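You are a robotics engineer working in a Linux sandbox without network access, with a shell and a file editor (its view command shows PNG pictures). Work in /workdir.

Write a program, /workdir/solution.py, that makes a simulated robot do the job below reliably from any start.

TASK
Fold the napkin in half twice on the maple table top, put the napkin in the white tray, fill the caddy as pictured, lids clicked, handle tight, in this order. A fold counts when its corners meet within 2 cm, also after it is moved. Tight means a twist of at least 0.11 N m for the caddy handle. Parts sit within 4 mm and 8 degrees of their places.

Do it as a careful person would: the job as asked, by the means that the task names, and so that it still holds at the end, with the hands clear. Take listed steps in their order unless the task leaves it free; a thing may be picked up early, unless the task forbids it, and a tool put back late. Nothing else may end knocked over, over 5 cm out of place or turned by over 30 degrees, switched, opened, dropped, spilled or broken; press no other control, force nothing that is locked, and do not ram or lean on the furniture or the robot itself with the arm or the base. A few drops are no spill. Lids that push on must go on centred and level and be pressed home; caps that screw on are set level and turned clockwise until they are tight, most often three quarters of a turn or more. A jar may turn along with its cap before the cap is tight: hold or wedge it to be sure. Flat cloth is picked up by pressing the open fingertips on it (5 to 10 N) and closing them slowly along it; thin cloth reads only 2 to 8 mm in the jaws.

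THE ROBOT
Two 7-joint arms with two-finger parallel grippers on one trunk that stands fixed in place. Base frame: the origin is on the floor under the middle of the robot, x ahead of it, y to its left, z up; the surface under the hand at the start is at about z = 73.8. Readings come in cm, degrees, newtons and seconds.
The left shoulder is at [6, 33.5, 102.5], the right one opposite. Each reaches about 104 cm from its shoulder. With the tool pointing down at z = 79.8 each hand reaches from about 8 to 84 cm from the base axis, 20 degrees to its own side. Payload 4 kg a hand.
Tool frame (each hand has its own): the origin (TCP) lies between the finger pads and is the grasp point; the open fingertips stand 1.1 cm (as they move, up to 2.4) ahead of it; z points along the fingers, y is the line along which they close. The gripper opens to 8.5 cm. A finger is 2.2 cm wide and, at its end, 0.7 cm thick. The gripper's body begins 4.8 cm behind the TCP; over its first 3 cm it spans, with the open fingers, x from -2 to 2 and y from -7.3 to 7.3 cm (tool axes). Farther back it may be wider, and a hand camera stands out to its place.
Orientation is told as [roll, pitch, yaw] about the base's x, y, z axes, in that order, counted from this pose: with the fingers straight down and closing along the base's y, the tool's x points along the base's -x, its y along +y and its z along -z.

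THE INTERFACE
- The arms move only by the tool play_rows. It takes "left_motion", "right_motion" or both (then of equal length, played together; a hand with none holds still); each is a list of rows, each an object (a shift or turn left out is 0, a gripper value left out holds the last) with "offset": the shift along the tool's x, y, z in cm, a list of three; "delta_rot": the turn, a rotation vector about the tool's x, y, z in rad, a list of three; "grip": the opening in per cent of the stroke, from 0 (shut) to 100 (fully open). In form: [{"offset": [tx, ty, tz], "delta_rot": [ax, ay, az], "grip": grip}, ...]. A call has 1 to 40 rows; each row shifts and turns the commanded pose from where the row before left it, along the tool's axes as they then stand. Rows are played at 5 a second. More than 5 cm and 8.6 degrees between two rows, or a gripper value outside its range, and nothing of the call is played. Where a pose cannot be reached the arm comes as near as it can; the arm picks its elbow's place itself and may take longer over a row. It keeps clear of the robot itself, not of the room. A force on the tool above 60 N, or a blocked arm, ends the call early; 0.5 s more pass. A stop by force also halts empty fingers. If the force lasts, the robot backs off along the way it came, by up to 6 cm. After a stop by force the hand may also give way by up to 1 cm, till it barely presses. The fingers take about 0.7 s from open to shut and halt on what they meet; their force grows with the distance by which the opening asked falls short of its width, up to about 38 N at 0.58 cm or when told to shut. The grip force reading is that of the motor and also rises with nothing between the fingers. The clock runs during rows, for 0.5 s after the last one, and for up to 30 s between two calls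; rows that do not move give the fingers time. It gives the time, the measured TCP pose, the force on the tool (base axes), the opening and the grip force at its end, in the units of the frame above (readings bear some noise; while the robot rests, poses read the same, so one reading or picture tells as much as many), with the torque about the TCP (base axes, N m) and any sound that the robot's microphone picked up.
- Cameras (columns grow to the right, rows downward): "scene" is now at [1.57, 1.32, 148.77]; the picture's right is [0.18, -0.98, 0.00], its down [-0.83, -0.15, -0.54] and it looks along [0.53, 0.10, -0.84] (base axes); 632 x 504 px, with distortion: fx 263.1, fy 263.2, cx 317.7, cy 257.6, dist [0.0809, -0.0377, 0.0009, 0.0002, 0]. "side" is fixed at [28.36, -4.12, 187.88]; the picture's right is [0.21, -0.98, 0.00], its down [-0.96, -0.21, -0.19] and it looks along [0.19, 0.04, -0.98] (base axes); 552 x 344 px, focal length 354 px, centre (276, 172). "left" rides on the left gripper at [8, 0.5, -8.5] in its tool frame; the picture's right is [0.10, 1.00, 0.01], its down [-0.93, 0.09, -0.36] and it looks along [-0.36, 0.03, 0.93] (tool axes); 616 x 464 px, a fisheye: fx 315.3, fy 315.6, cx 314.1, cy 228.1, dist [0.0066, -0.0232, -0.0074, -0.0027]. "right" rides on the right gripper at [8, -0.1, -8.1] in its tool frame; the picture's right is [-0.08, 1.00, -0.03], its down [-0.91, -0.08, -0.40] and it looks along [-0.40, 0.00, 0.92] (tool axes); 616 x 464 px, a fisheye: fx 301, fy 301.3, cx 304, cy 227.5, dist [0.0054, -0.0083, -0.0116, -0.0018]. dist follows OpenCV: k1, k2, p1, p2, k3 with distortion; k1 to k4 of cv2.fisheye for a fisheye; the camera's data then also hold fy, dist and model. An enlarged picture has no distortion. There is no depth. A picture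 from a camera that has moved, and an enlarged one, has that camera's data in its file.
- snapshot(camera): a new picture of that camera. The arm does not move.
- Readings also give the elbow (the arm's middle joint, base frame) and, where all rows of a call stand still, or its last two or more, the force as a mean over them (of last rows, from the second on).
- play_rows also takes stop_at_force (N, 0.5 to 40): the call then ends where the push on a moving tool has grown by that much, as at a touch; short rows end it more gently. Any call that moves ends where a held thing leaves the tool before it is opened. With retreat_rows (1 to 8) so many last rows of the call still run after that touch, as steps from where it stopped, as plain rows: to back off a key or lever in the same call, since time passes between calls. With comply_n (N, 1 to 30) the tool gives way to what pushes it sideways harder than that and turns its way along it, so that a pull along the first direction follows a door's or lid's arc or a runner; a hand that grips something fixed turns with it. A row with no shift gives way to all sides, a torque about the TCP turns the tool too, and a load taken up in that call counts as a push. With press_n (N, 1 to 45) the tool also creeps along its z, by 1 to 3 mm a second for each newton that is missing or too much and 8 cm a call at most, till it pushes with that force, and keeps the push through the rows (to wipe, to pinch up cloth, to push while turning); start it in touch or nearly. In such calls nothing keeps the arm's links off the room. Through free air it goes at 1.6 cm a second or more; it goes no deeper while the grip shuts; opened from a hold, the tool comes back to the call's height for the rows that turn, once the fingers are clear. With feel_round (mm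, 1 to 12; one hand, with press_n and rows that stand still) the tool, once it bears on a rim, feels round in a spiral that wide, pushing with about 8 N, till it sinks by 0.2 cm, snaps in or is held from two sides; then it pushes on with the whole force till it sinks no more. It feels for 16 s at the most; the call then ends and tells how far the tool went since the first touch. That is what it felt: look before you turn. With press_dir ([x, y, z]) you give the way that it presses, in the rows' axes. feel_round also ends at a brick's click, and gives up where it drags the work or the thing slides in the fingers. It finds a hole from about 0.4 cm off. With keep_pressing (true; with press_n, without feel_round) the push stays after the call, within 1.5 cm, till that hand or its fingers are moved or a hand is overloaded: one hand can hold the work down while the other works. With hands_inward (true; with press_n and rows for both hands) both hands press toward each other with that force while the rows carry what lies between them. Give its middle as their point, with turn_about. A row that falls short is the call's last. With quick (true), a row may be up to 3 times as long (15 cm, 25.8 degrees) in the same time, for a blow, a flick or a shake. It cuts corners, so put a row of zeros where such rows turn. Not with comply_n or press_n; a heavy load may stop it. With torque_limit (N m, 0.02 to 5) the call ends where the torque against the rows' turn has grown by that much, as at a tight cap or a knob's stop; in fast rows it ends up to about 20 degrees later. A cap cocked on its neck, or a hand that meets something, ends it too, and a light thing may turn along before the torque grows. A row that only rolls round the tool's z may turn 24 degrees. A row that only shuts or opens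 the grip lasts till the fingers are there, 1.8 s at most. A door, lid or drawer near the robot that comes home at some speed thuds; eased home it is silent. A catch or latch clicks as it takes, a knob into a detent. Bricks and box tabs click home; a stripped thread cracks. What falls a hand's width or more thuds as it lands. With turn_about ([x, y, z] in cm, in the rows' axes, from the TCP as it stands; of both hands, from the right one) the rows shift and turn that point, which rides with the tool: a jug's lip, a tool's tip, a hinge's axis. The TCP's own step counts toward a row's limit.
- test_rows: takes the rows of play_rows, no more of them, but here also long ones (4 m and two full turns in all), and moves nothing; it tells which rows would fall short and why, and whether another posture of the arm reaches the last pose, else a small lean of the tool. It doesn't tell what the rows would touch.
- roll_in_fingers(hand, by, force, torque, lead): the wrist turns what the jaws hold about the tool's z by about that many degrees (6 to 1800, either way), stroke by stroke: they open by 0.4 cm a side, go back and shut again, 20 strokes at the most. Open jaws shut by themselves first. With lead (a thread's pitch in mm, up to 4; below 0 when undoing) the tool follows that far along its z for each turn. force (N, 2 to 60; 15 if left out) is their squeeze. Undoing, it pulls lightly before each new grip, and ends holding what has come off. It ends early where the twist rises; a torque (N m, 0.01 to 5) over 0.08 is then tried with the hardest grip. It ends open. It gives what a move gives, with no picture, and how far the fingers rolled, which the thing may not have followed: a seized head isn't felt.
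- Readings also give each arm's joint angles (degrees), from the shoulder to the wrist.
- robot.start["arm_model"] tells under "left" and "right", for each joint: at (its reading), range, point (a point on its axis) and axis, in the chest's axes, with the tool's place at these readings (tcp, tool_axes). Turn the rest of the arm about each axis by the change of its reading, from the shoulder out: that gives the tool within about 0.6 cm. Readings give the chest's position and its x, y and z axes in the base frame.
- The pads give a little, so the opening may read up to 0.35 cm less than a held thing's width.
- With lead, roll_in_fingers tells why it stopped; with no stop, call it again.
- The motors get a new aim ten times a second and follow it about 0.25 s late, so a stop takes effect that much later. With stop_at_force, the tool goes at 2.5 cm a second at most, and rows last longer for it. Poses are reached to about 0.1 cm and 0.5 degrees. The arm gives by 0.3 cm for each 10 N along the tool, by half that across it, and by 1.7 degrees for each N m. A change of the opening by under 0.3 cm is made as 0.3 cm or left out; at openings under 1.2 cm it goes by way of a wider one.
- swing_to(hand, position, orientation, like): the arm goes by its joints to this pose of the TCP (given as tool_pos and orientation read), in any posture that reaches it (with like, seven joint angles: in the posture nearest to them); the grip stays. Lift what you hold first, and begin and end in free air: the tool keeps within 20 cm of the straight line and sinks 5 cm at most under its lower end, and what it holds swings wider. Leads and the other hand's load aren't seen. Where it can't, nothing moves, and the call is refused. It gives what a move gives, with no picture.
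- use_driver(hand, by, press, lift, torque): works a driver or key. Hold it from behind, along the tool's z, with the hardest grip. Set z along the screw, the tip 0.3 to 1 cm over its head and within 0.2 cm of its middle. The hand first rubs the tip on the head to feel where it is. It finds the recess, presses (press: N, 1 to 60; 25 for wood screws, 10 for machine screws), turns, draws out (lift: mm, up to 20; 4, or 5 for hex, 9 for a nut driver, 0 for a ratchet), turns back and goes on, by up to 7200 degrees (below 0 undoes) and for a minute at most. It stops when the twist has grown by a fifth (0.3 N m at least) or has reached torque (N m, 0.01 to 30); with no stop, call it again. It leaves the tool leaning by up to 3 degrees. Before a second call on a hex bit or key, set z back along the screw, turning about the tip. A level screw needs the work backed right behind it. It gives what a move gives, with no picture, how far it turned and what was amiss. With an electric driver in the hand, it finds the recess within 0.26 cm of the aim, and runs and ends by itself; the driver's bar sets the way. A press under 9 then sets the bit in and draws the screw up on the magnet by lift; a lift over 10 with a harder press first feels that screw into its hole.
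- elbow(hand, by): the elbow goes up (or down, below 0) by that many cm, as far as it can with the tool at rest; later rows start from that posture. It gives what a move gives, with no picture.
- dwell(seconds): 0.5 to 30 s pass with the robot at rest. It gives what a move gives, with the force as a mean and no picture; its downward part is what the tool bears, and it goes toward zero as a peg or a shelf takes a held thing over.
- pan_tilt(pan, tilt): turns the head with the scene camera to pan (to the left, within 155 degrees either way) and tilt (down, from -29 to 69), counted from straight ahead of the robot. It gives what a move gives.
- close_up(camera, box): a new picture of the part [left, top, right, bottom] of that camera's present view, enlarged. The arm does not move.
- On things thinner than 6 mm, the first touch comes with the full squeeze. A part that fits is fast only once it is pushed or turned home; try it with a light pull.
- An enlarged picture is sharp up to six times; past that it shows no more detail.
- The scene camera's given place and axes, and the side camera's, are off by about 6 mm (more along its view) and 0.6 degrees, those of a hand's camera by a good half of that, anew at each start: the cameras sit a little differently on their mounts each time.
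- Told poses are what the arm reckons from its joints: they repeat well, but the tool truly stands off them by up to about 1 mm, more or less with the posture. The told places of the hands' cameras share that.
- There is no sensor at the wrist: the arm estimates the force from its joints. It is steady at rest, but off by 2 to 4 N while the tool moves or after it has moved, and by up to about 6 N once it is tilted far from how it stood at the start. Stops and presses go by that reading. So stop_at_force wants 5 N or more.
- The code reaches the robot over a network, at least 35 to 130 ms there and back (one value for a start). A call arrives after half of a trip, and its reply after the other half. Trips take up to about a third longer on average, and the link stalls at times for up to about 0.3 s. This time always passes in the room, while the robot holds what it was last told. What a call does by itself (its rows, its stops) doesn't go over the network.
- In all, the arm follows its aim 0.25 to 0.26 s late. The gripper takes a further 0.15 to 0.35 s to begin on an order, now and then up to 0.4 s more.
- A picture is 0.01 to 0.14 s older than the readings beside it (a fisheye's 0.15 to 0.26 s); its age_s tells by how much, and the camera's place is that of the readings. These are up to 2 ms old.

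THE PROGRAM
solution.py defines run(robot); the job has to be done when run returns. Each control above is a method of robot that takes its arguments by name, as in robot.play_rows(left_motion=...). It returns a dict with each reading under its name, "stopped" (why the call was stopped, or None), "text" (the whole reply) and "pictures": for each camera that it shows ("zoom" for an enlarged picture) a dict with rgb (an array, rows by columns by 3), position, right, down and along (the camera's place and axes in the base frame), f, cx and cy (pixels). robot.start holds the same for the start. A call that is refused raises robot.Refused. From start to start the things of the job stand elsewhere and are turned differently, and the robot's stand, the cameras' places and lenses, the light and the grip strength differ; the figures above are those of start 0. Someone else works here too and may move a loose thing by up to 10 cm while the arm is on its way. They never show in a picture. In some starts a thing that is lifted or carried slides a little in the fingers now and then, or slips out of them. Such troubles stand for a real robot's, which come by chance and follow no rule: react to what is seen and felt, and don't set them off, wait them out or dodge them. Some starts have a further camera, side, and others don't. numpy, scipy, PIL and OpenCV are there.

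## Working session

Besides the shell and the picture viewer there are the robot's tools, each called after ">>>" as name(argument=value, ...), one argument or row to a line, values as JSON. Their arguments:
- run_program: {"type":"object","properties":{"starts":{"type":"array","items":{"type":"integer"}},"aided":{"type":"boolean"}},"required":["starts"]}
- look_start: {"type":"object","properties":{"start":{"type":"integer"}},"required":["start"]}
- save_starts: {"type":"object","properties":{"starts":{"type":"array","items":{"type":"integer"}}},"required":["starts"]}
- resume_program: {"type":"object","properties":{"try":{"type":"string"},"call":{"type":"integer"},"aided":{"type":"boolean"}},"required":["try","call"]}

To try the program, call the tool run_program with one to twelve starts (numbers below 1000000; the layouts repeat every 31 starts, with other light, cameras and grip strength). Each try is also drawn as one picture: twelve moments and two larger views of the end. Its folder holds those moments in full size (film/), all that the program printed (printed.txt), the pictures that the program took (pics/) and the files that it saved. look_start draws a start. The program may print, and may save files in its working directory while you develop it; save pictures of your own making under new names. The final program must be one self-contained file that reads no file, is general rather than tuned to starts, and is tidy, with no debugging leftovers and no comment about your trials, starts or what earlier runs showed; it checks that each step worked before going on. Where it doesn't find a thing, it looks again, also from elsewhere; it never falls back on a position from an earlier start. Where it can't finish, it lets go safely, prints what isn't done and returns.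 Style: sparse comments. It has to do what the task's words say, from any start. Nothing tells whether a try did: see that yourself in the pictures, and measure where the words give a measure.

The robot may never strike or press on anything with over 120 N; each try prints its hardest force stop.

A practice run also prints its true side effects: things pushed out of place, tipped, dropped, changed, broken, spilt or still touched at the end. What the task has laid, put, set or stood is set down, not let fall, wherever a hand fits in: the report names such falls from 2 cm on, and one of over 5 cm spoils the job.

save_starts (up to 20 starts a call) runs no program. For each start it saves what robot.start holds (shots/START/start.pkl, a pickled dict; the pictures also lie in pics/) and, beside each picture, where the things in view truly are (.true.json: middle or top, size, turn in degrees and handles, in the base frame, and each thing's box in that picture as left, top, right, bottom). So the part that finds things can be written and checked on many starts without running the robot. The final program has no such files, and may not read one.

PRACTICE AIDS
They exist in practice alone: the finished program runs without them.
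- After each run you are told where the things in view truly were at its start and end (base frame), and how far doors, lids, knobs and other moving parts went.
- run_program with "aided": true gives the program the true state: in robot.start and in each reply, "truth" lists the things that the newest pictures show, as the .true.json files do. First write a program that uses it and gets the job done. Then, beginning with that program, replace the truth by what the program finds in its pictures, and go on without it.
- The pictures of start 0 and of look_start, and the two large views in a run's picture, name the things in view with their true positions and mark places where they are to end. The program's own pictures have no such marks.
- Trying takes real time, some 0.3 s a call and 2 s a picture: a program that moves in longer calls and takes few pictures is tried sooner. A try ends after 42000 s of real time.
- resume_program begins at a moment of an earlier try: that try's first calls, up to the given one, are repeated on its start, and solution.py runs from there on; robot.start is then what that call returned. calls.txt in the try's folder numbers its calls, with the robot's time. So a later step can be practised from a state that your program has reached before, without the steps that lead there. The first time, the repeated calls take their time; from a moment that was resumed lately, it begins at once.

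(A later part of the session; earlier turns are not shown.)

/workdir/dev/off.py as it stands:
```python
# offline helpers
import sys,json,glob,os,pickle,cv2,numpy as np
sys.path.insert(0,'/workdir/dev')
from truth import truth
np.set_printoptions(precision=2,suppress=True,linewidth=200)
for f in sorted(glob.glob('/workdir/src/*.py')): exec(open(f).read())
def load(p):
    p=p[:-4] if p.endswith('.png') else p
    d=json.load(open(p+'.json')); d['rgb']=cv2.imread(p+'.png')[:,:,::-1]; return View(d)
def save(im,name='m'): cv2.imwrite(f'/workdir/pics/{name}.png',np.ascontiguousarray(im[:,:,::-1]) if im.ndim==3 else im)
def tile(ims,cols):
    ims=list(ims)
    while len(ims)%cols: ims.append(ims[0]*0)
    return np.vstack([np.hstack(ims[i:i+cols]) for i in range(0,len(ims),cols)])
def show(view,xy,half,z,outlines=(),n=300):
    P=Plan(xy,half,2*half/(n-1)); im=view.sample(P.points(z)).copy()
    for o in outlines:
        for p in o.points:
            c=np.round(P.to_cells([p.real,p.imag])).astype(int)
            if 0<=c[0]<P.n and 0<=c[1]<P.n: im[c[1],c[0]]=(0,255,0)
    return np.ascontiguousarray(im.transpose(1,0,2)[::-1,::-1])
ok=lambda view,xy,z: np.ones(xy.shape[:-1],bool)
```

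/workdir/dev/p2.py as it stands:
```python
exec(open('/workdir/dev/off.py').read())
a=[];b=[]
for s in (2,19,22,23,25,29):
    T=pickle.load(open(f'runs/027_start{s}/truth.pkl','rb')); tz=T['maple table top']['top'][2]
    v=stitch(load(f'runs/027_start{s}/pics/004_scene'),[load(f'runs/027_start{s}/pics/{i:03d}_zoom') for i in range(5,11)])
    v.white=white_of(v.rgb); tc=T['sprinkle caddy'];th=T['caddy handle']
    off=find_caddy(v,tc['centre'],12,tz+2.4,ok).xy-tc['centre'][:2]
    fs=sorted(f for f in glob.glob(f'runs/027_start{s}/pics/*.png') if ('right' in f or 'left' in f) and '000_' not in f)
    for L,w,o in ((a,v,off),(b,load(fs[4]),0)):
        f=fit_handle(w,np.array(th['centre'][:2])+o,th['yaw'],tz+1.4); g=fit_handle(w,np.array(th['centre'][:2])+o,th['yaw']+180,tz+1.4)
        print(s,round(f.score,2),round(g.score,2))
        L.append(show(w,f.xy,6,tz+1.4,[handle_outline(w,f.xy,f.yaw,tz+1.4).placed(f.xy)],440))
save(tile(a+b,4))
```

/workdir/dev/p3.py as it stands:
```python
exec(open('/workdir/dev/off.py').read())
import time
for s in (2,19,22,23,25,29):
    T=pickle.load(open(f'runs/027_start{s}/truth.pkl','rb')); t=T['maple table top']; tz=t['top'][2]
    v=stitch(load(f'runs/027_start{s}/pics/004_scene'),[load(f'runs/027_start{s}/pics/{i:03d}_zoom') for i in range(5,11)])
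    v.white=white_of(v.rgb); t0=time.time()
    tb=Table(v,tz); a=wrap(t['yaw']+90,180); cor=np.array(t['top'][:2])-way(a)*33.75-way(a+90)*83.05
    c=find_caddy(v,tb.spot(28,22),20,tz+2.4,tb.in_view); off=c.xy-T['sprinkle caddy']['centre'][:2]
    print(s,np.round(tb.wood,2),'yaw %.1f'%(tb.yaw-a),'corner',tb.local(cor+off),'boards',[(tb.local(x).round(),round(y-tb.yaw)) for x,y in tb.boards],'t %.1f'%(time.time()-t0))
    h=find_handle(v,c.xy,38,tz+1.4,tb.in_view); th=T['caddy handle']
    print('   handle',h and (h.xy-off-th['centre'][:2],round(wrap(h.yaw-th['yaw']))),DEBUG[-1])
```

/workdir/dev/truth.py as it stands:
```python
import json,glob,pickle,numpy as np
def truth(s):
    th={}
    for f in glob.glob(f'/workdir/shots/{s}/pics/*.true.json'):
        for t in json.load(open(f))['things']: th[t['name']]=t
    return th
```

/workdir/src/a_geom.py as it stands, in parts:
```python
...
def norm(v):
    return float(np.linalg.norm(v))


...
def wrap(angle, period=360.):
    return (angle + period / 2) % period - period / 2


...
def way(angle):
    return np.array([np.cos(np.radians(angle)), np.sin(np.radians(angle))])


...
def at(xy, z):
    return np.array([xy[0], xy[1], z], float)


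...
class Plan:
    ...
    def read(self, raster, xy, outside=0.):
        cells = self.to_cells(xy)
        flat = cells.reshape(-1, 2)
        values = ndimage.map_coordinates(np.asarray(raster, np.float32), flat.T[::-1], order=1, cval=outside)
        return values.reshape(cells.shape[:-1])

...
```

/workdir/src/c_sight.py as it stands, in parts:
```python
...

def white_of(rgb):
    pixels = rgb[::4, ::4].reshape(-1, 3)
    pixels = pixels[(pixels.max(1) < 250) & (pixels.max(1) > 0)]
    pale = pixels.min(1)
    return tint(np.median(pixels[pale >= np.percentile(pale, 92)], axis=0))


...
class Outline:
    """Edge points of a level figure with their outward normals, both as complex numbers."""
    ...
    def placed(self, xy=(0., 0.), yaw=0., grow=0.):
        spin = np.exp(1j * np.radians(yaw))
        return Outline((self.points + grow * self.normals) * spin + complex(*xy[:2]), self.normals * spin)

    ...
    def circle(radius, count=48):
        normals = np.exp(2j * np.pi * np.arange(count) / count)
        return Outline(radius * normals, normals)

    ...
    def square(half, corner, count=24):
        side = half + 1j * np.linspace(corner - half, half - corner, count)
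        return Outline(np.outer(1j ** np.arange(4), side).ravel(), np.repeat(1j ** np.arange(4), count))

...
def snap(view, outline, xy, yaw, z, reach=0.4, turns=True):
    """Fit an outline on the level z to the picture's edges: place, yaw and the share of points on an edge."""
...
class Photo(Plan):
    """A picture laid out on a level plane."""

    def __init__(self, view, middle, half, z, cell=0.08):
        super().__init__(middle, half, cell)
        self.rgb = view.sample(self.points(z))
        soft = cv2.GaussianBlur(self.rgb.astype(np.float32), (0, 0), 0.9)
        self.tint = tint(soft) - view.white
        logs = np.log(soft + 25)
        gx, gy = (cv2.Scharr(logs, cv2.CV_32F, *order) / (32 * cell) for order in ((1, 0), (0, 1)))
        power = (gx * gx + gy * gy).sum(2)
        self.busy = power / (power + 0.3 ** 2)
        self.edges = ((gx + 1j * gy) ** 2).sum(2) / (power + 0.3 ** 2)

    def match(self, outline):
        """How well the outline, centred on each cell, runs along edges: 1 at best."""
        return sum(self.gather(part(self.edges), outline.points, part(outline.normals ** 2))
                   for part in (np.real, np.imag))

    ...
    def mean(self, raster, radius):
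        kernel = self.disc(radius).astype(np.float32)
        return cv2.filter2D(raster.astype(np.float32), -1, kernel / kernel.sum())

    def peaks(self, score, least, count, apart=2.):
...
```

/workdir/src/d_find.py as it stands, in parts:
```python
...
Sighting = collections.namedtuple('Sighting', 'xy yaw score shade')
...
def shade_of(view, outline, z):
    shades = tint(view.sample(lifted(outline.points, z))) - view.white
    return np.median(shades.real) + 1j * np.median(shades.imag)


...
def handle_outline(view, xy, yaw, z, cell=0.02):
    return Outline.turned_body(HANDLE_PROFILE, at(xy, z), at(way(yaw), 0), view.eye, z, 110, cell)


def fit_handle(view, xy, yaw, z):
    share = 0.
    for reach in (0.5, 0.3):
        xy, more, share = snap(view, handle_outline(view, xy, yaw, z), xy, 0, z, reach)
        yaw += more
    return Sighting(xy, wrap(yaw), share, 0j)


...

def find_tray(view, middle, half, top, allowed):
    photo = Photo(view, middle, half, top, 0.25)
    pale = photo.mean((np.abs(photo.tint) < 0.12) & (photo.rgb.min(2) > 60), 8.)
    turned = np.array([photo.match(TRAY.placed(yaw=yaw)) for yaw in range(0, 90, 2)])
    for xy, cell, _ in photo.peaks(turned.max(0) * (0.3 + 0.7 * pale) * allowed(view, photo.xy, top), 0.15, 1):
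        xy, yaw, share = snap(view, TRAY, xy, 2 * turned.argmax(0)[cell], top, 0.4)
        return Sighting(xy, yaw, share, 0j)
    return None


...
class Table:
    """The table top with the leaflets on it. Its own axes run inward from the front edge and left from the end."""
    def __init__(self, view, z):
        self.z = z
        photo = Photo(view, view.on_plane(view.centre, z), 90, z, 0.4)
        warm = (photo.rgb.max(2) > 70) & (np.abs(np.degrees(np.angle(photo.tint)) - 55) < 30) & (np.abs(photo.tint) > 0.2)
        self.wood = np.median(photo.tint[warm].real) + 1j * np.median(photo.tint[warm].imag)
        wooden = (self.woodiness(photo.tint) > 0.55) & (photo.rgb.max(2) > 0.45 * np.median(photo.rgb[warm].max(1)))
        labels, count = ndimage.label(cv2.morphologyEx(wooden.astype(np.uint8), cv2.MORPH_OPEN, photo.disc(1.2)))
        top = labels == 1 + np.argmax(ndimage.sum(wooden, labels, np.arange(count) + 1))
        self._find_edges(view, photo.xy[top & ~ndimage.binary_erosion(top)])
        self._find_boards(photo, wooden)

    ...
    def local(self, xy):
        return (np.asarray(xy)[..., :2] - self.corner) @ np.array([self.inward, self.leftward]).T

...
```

```bash
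cd /workdir && python3 - <<'E'
p='/workdir/src/d_find.py'; s=open(p).read()
a=s.index('def fit_handle'); b=s.index('def find_tray')
s=s[:a]+'''def match_handle(view, photo, centre, yaws, z, likely, count):
    turned = np.array([photo.match(handle_outline(view, centre, yaw, z, 0.05)) for yaw in yaws])
    return [Sighting(xy, yaws[turned.argmax(0)[cell]], quality, 0j)
            for xy, cell, quality in photo.peaks(turned.max(0) * likely, 0., count)]


def fit_handle(view, xy, yaw, z):
    photo = Photo(view, xy, 9, z, floor=0.2)
    near = np.linalg.norm(photo.xy - xy, axis=2) < 1.5
    xy, yaw, quality, _ = match_handle(view, photo, xy, yaw + np.arange(-8, 9, 2), z, near, 1)[0]
    xy, more, share = snap(view, handle_outline(view, xy, yaw, z), xy, 0, z, 0.25)
    return Sighting(xy, wrap(yaw + more), (quality + share) / 2, 0j)


def find_handle(view, middle, half, z, allowed):
    """The lying handle; its yaw points from the knob to the foot."""
    blocks = int(np.ceil(half / 11))
    steps = (np.arange(blocks) * 2 + 1 - blocks) * half / blocks
    guesses = []
    for centre in np.array(list(itertools.product(steps, steps))) + middle:
        photo = Photo(view, centre, half / blocks + 6, z, 0.12, floor=0.2)
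        likely = allowed(view, photo.xy, z) & (photo.mean(is_warm(photo.tint), 0.6) > 0.8)
        likely &= np.abs(photo.xy - centre).max(2) <= half / blocks
        if likely.any():
            guesses += match_handle(view, photo, centre, np.arange(0, 180, 6), z, likely, 3)
    guesses = sorted(guesses, key=lambda guess: -guess.score)[:5]
    fits = [fit_handle(view, guess.xy, guess.yaw + flip, z) for guess in guesses for flip in (0, 180)]
    DEBUG.append([(round(g.score, 2), round(a.score, 2), round(b.score, 2)) for g, a, b in zip(guesses, fits[::2], fits[1::2])])
    return max((fit for fit in fits if fit.score > 0.4), key=lambda fit: fit.score, default=None)
DEBUG = []


'''+s[b:]
s=s.replace("warm = (photo.rgb.max(2) > 70) & (np.abs(np.degrees(np.angle(photo.tint)) - 55) < 30) & (np.abs(photo.tint) > 0.2)","warm = (photo.rgb.max(2) > 70) & is_warm(photo.tint)")
open(p,'w').write(s)
p='/workdir/src/c_sight.py'; s=open(p).read()
s=s.replace("z, cell=0.08):","z, cell=0.08, floor=0.3):").replace("0.3 ** 2","floor ** 2")
s=s.replace("def white_of","def is_warm(shade):\n    return (np.abs(shade) > 0.16) & (np.abs(np.degrees(np.angle(shade)) - 50) < 38)\n\n\ndef white_of")
open(p,'w').write(s)
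E
python3 dev/p3.py | grep handle; python3 dev/p2.py | tr '\n' ';'
python3 - <<'E'
exec(open('/workdir/dev/off.py').read())
for s in range(31):
    T=truth(s); t=T['maple table top']; tz=t['top'][2]
    v=load(f'/workdir/shots/{s}/pics/000_scene'); v.white=white_of(v.rgb)
    tb=Table(v,tz); a=wrap(t['yaw']+90,180); cor=np.array(t['top'][:2])-way(a)*33.75-way(a+90)*83.05
    y=T.get('yellow shaker lid'); y=y and shade_of(v,Outline.circle(.5).placed(y['centre']),tz+1.4)
    print(s,'%.2f %.2f'%(tb.wood.real,tb.wood.imag),'y',y and '%.2f %.2f'%(y.real,y.imag),'%.0f'%(tb.yaw-a),tb.local(cor).round(),len(tb.boards),end=' | ')
E
```

```text
   handle (array([ 0.  , -0.04]), -1) [(0.63, 0.62, 0.57), (0.51, 0.38, 0.42), (0.45, 0.45, 0.36), (0.44, 0.6, 0.56), (0.43, 0.42, 0.4)]
   handle (array([-0.13, -0.03]), 1) [(0.64, 0.61, 0.75), (0.48, 0.38, 0.37), (0.43, 0.33, 0.3), (0.4, 0.34, 0.38), (0.39, 0.32, 0.3)]
   handle (array([-0.2 ,  0.23]), 0) [(0.52, 0.52, 0.6), (0.49, 0.45, 0.43), (0.49, 0.42, 0.41), (0.48, 0.39, 0.38), (0.47, 0.52, 0.58)]
   handle (array([ 0.06, -0.07]), 1) [(0.8, 0.78, 0.75), (0.52, 0.4, 0.32), (0.5, 0.39, 0.35), (0.45, 0.33, 0.32), (0.43, 0.37, 0.32)]
   handle (array([ 0.13, -0.06]), 0) [(0.67, 0.61, 0.64), (0.62, 0.61, 0.65), (0.57, 0.61, 0.64), (0.49, 0.39, 0.38), (0.44, 0.3, 0.34)]
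   handle (array([-0.19, -0.22]), 0) [(0.79, 0.79, 0.66), (0.42, 0.34, 0.34), (0.41, 0.29, 0.32), (0.41, 0.36, 0.33), (0.4, 0.35, 0.35)]
2 0.61 0.57;2 0.81 0.74;19 0.76 0.6;19 0.7 0.66;22 0.6 0.52;22 0.71 0.61;23 0.79 0.74;23 0.82 0.68;25 0.64 0.61;25 0.78 0.58;29 0.77 0.66;29 0.73 0.62;0 0.24 0.26 y 0.31 1.28 0 [0. 1.] 1 | 1 0.21 0.39 y 0.22 0.67 -0 [ 2. -0.] 1 | 2 0.14 0.26 y 0.19 1.06 -1 [1. 0.] 1 | 3 0.19 0.26 y 0.12 1.33 1 [1. 1.] 1 | 4 0.14 0.28 y 0.23 0.69 1 [1. 1.] 1 | 5 0.22 0.23 y 0.25 0.47 -0 [ 2. -1.] 1 | 6 0.18 0.32 y 0.15 -0.04 0 [-0.  2.] 0 | 7 0.16 0.38 y 0.19 0.82 -0 [2. 0.] 1 | 8 0.18 0.29 y 0.25 0.53 -0 [ 3. -1.] 1 | 9 0.16 0.36 y 0.19 0.79 0 [ 1. -1.] 1 | 10 0.21 0.26 y 0.16 2.18 -0 [2. 2.] 2 | 11 0.16 0.32 y 0.15 2.20 -0 [2. 1.] 1 | 12 0.19 0.44 y 0.21 0.94 0 [-1.  2.] 1 | 13 0.19 0.26 y 0.17 0.91 0 [2. 0.] 1 | 14 0.19 0.39 y 0.30 1.03 -0 [-1.  1.] 1 | 15 0.13 0.35 y 0.19 0.86 -1 [ 2. -1.] 1 | 16 0.16 0.38 y 0.21 0.91 1 [-2.  1.] 1 | 17 0.13 0.36 y 0.16 0.95 -0 [2. 2.] 1 | 18 0.16 0.34 y 0.13 1.40 -0 [2. 1.] 0 | 19 0.16 0.28 y 0.16 1.32 1 [-1.  2.] 2 | 20 0.14 0.36 y 0.24 0.90 1 [-0.  1.] 1 | 21 0.09 0.36 y 0.12 1.13 1 [1. 0.] 1 | 22 0.18 0.33 y 0.17 1.03 -1 [ 2. -1.] 2 | 23 0.14 0.34 y 0.16 1.07 1 [1. 0.] 1 | 24 0.19 0.25 y 0.16 1.25 -0 [3. 0.] 1 | 25 0.16 0.37 y 0.20 0.98 0 [1. 1.] 1 | 26 0.11 0.34 y 0.25 1.06 -0 [ 0. -0.] 1 | 27 0.15 0.37 y 0.26 0.86 0 [1. 0.] 1 | 28 0.16 0.28 y 0.22 0.69 1 [1. 2.] 1 | 29 0.19 0.18 y 0.32 1.14 1 [0. 2.] 1 | 30 0.15 0.33 y 0.09 1.04 1 [-1.  1.] 1 | 
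```

```bash
cd /workdir && python3 - <<'E'
exec(open('/workdir/dev/off.py').read())
for s in range(31):
    T=truth(s); tz=T['maple table top']['top'][2]
    if 'sprinkle caddy' not in T: continue
    c=np.array(T['sprinkle caddy']['centre'][:2])
    f=lambda p,h:[norm(at(p,tz+h+30.95)-[6,y,102.5]) for y in (33.5,-33.5)]
    k=int(np.argmin(f(c,11)))
    far=[n for n in T if ('shaker' in n or 'handle' in n) and f(T[n]['centre'],4)[k]>70.5]
    print(s,'LR'[k],'%.0f'%f(c,11)[k],len(far),'%.0f'%max(f(T[n]['centre'],4)[k] for n in T if 'shaker' in n or 'handle' in n),end=' | ')
E
```

```text
0 R 64 0 68 | 1 R 64 1 71 | 2 R 65 2 74 | 3 R 58 0 63 | 4 R 57 0 68 | 5 R 60 0 61 | 6 R 69 1 74 | 7 R 56 0 60 | 8 R 60 0 66 | 9 R 65 1 73 | 10 R 64 1 72 | 11 R 66 1 71 | 12 R 66 0 62 | 13 R 56 0 64 | 14 R 67 1 73 | 15 R 72 2 75 | 16 R 56 0 70 | 17 R 59 0 66 | 18 R 70 2 79 | 19 R 72 1 77 | 20 R 66 1 78 | 21 R 60 1 76 | 22 L 70 3 83 | 23 R 51 0 52 | 24 R 61 0 69 | 25 R 66 1 83 | 26 R 65 0 66 | 27 R 65 0 65 | 28 R 72 1 71 | 29 R 49 0 50 | 30 L 68 1 75 | 
```

>>> save_starts(
  starts=[31,62,53,84,56,87,61],
)

```text
shots/31: start.pkl, pics/000_scene.true.json, pics/000_right.true.json, pics/000_left.true.json, pics/000_side.true.json
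shots/62: start.pkl, pics/000_scene.true.json, pics/000_right.true.json, pics/000_left.true.json, pics/000_side.true.json
shots/53: start.pkl, pics/000_scene.true.json, pics/000_right.true.json, pics/000_left.true.json, pics/000_side.true.json
shots/84: start.pkl, pics/000_scene.true.json, pics/000_right.true.json, pics/000_left.true.json, pics/000_side.true.json
shots/56: start.pkl, pics/000_scene.true.json, pics/000_right.true.json, pics/000_left.true.json, pics/000_side.true.json
shots/87: start.pkl, pics/000_scene.true.json, pics/000_right.true.json, pics/000_left.true.json, pics/000_side.true.json
shots/61: start.pkl, pics/000_scene.true.json, pics/000_right.true.json, pics/000_left.true.json, pics/000_side.true.json
```

```bash
cd /workdir && python3 - <<'E'
exec(open('/workdir/dev/off.py').read())
for s in (0,31,62,22,53,84,25,56,87):
    T=truth(s); g=lambda n:T.get(n,{}).get('centre')
    print(s,T['maple table top']['top'],g('sprinkle caddy'),g('white tray'),g('caddy handle'),g('pink shaker lid'),T['napkin']['own_corners'][::2])
E
```

```text
0 [65.0, 47.8, 73.8] [66.1, -14.7, 75.6] [54.9, 37.4, 74.8] [42.2, -31.2, 75.2] [55.4, -6.7, 74.5] [[51.7, 19.1, 73.9], [70.7, -1.1, 73.8]]
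31 [65.0, 47.8, 74.6] [66.1, -14.7, 76.4] [54.9, 37.4, 75.6] [42.2, -31.2, 76.0] [55.4, -6.7, 75.3] [[51.7, 19.1, 74.7], [70.7, -1.1, 74.7]]
62 [65.0, 47.7, 73.5] [66.1, -14.7, 75.3] [54.9, 37.4, 74.5] [42.2, -31.2, 74.9] [55.4, -6.7, 74.2] [[51.7, 19.1, 73.6], [70.7, -1.2, 73.5]]
22 [30.8, 85.3, 74.0] [75.0, 35.0, 75.8] [33.9, 77.5, 75.0] [74.0, 13.7, 75.4] [58.0, 21.4, 74.7] [[40.2, 59.1, 75.5], [63.6, 58.4, 74.1]]
53 [30.8, 85.3, 73.8] [75.0, 35.0, 75.6] [33.9, 77.5, 74.8] [74.0, 13.7, 75.2] [58.0, 21.4, 74.5] [[40.2, 59.1, 75.3], [63.6, 58.4, 73.9]]
84 [30.8, 85.3, 73.8] [75.0, 35.0, 75.6] None [74.0, 13.7, 75.2] [58.0, 21.4, 74.6] [[40.2, 59.1, 75.4], [63.6, 58.4, 73.9]]
25 [74.7, 38.1, 74.3] [69.8, -22.6, 76.1] [57.7, 28.6, 75.3] [88.5, -41.1, 75.7] [54.5, -39.3, 75.0] [[61.2, 11.2, 76.5], [81.5, -6.9, 74.4]]
56 [74.7, 38.0, 74.2] [69.8, -22.7, 76.0] [57.7, 28.5, 75.2] [88.5, -41.2, 75.6] [54.4, -39.3, 75.0] [[61.2, 11.2, 76.4], [81.5, -6.9, 74.3]]
87 [74.7, 38.0, 75.0] [69.8, -22.7, 76.8] [57.7, 28.5, 76.0] [88.5, -41.2, 76.4] [54.4, -39.3, 75.7] [[61.2, 11.2, 77.2], [81.5, -6.9, 75.0]]
```

```bash
cd /workdir
cat dev/e7.py | head -40; grep -n "mean\|joints allow" -r runs/025_start0/log.txt | head -3 | cut -c1-300; python3 -c "
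import pickle; d=pickle.load(open('shots/0/start.pkl','rb')); print(d['arm_model']['left']['range'], d['arm_model']['right']['range'])"
```

```text
def spread(c): return round(max(norm(a-b) for a in c for b in c),2)
def run(robot):
    bot = dev_bot(robot); L,Rt=bot.arms
    tz=SPY.truth['maple table top']['top'][2]
    c=nap()
    e=unit(c[1,:2]-c[2,:2]); u=-perp(e)
    m=(c[1,:2]+c[2,:2])/2+u*8.2
    R=pinch_axes(Rt,at(m,tz),heading(u))
    pinch(Rt,m,R,tz,gap=4.5)
    bot.zoom('scene',[52,12,75],17); c=nap(); log('ends',(c[:,:2]-Rt.tip[:2])@e)
    y=yaw_of(Rt)
    Rt.move(*hold(Rt,at(m,tz+19),y),speed=2)
    bot.zoom('scene',[52,12,85],17); nap(); bot.look('left')
    s0=m-e*8
    path=[(0,15,0),(3,11.5,5),(8,7,15),(13,3,30),(15,1.5,35)]
    glide(bot,{Rt:[hold(Rt,at(s0+e*s,tz+z),y,-e*l) for s,z,l in path]},speed=1.5)
    bot.zoom('scene',[52,12,75],17); c=nap(); log(spread(c)); bot.look('left')
    Rt.grip(2.0)
    Rt.shift(at(e*4,2),speed=1.5)
    Rt.move([50,-20,100],tool(y))
    bot.zoom('scene',[52,12,75],14); c=nap(); log(spread(c))
    bot.wait(0.5)
[[-175.0, 175.0], [-126.0, 126.0], [-175.0, 175.0], [2.0, 145.0], [-175.0, 175.0], [-117.0, 117.0], [-175.0, 175.0]] [[-175.0, 175.0], [-126.0, 126.0], [-175.0, 175.0], [2.0, 145.0], [-175.0, 175.0], [-117.0, 117.0], [-175.0, 175.0]]
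```

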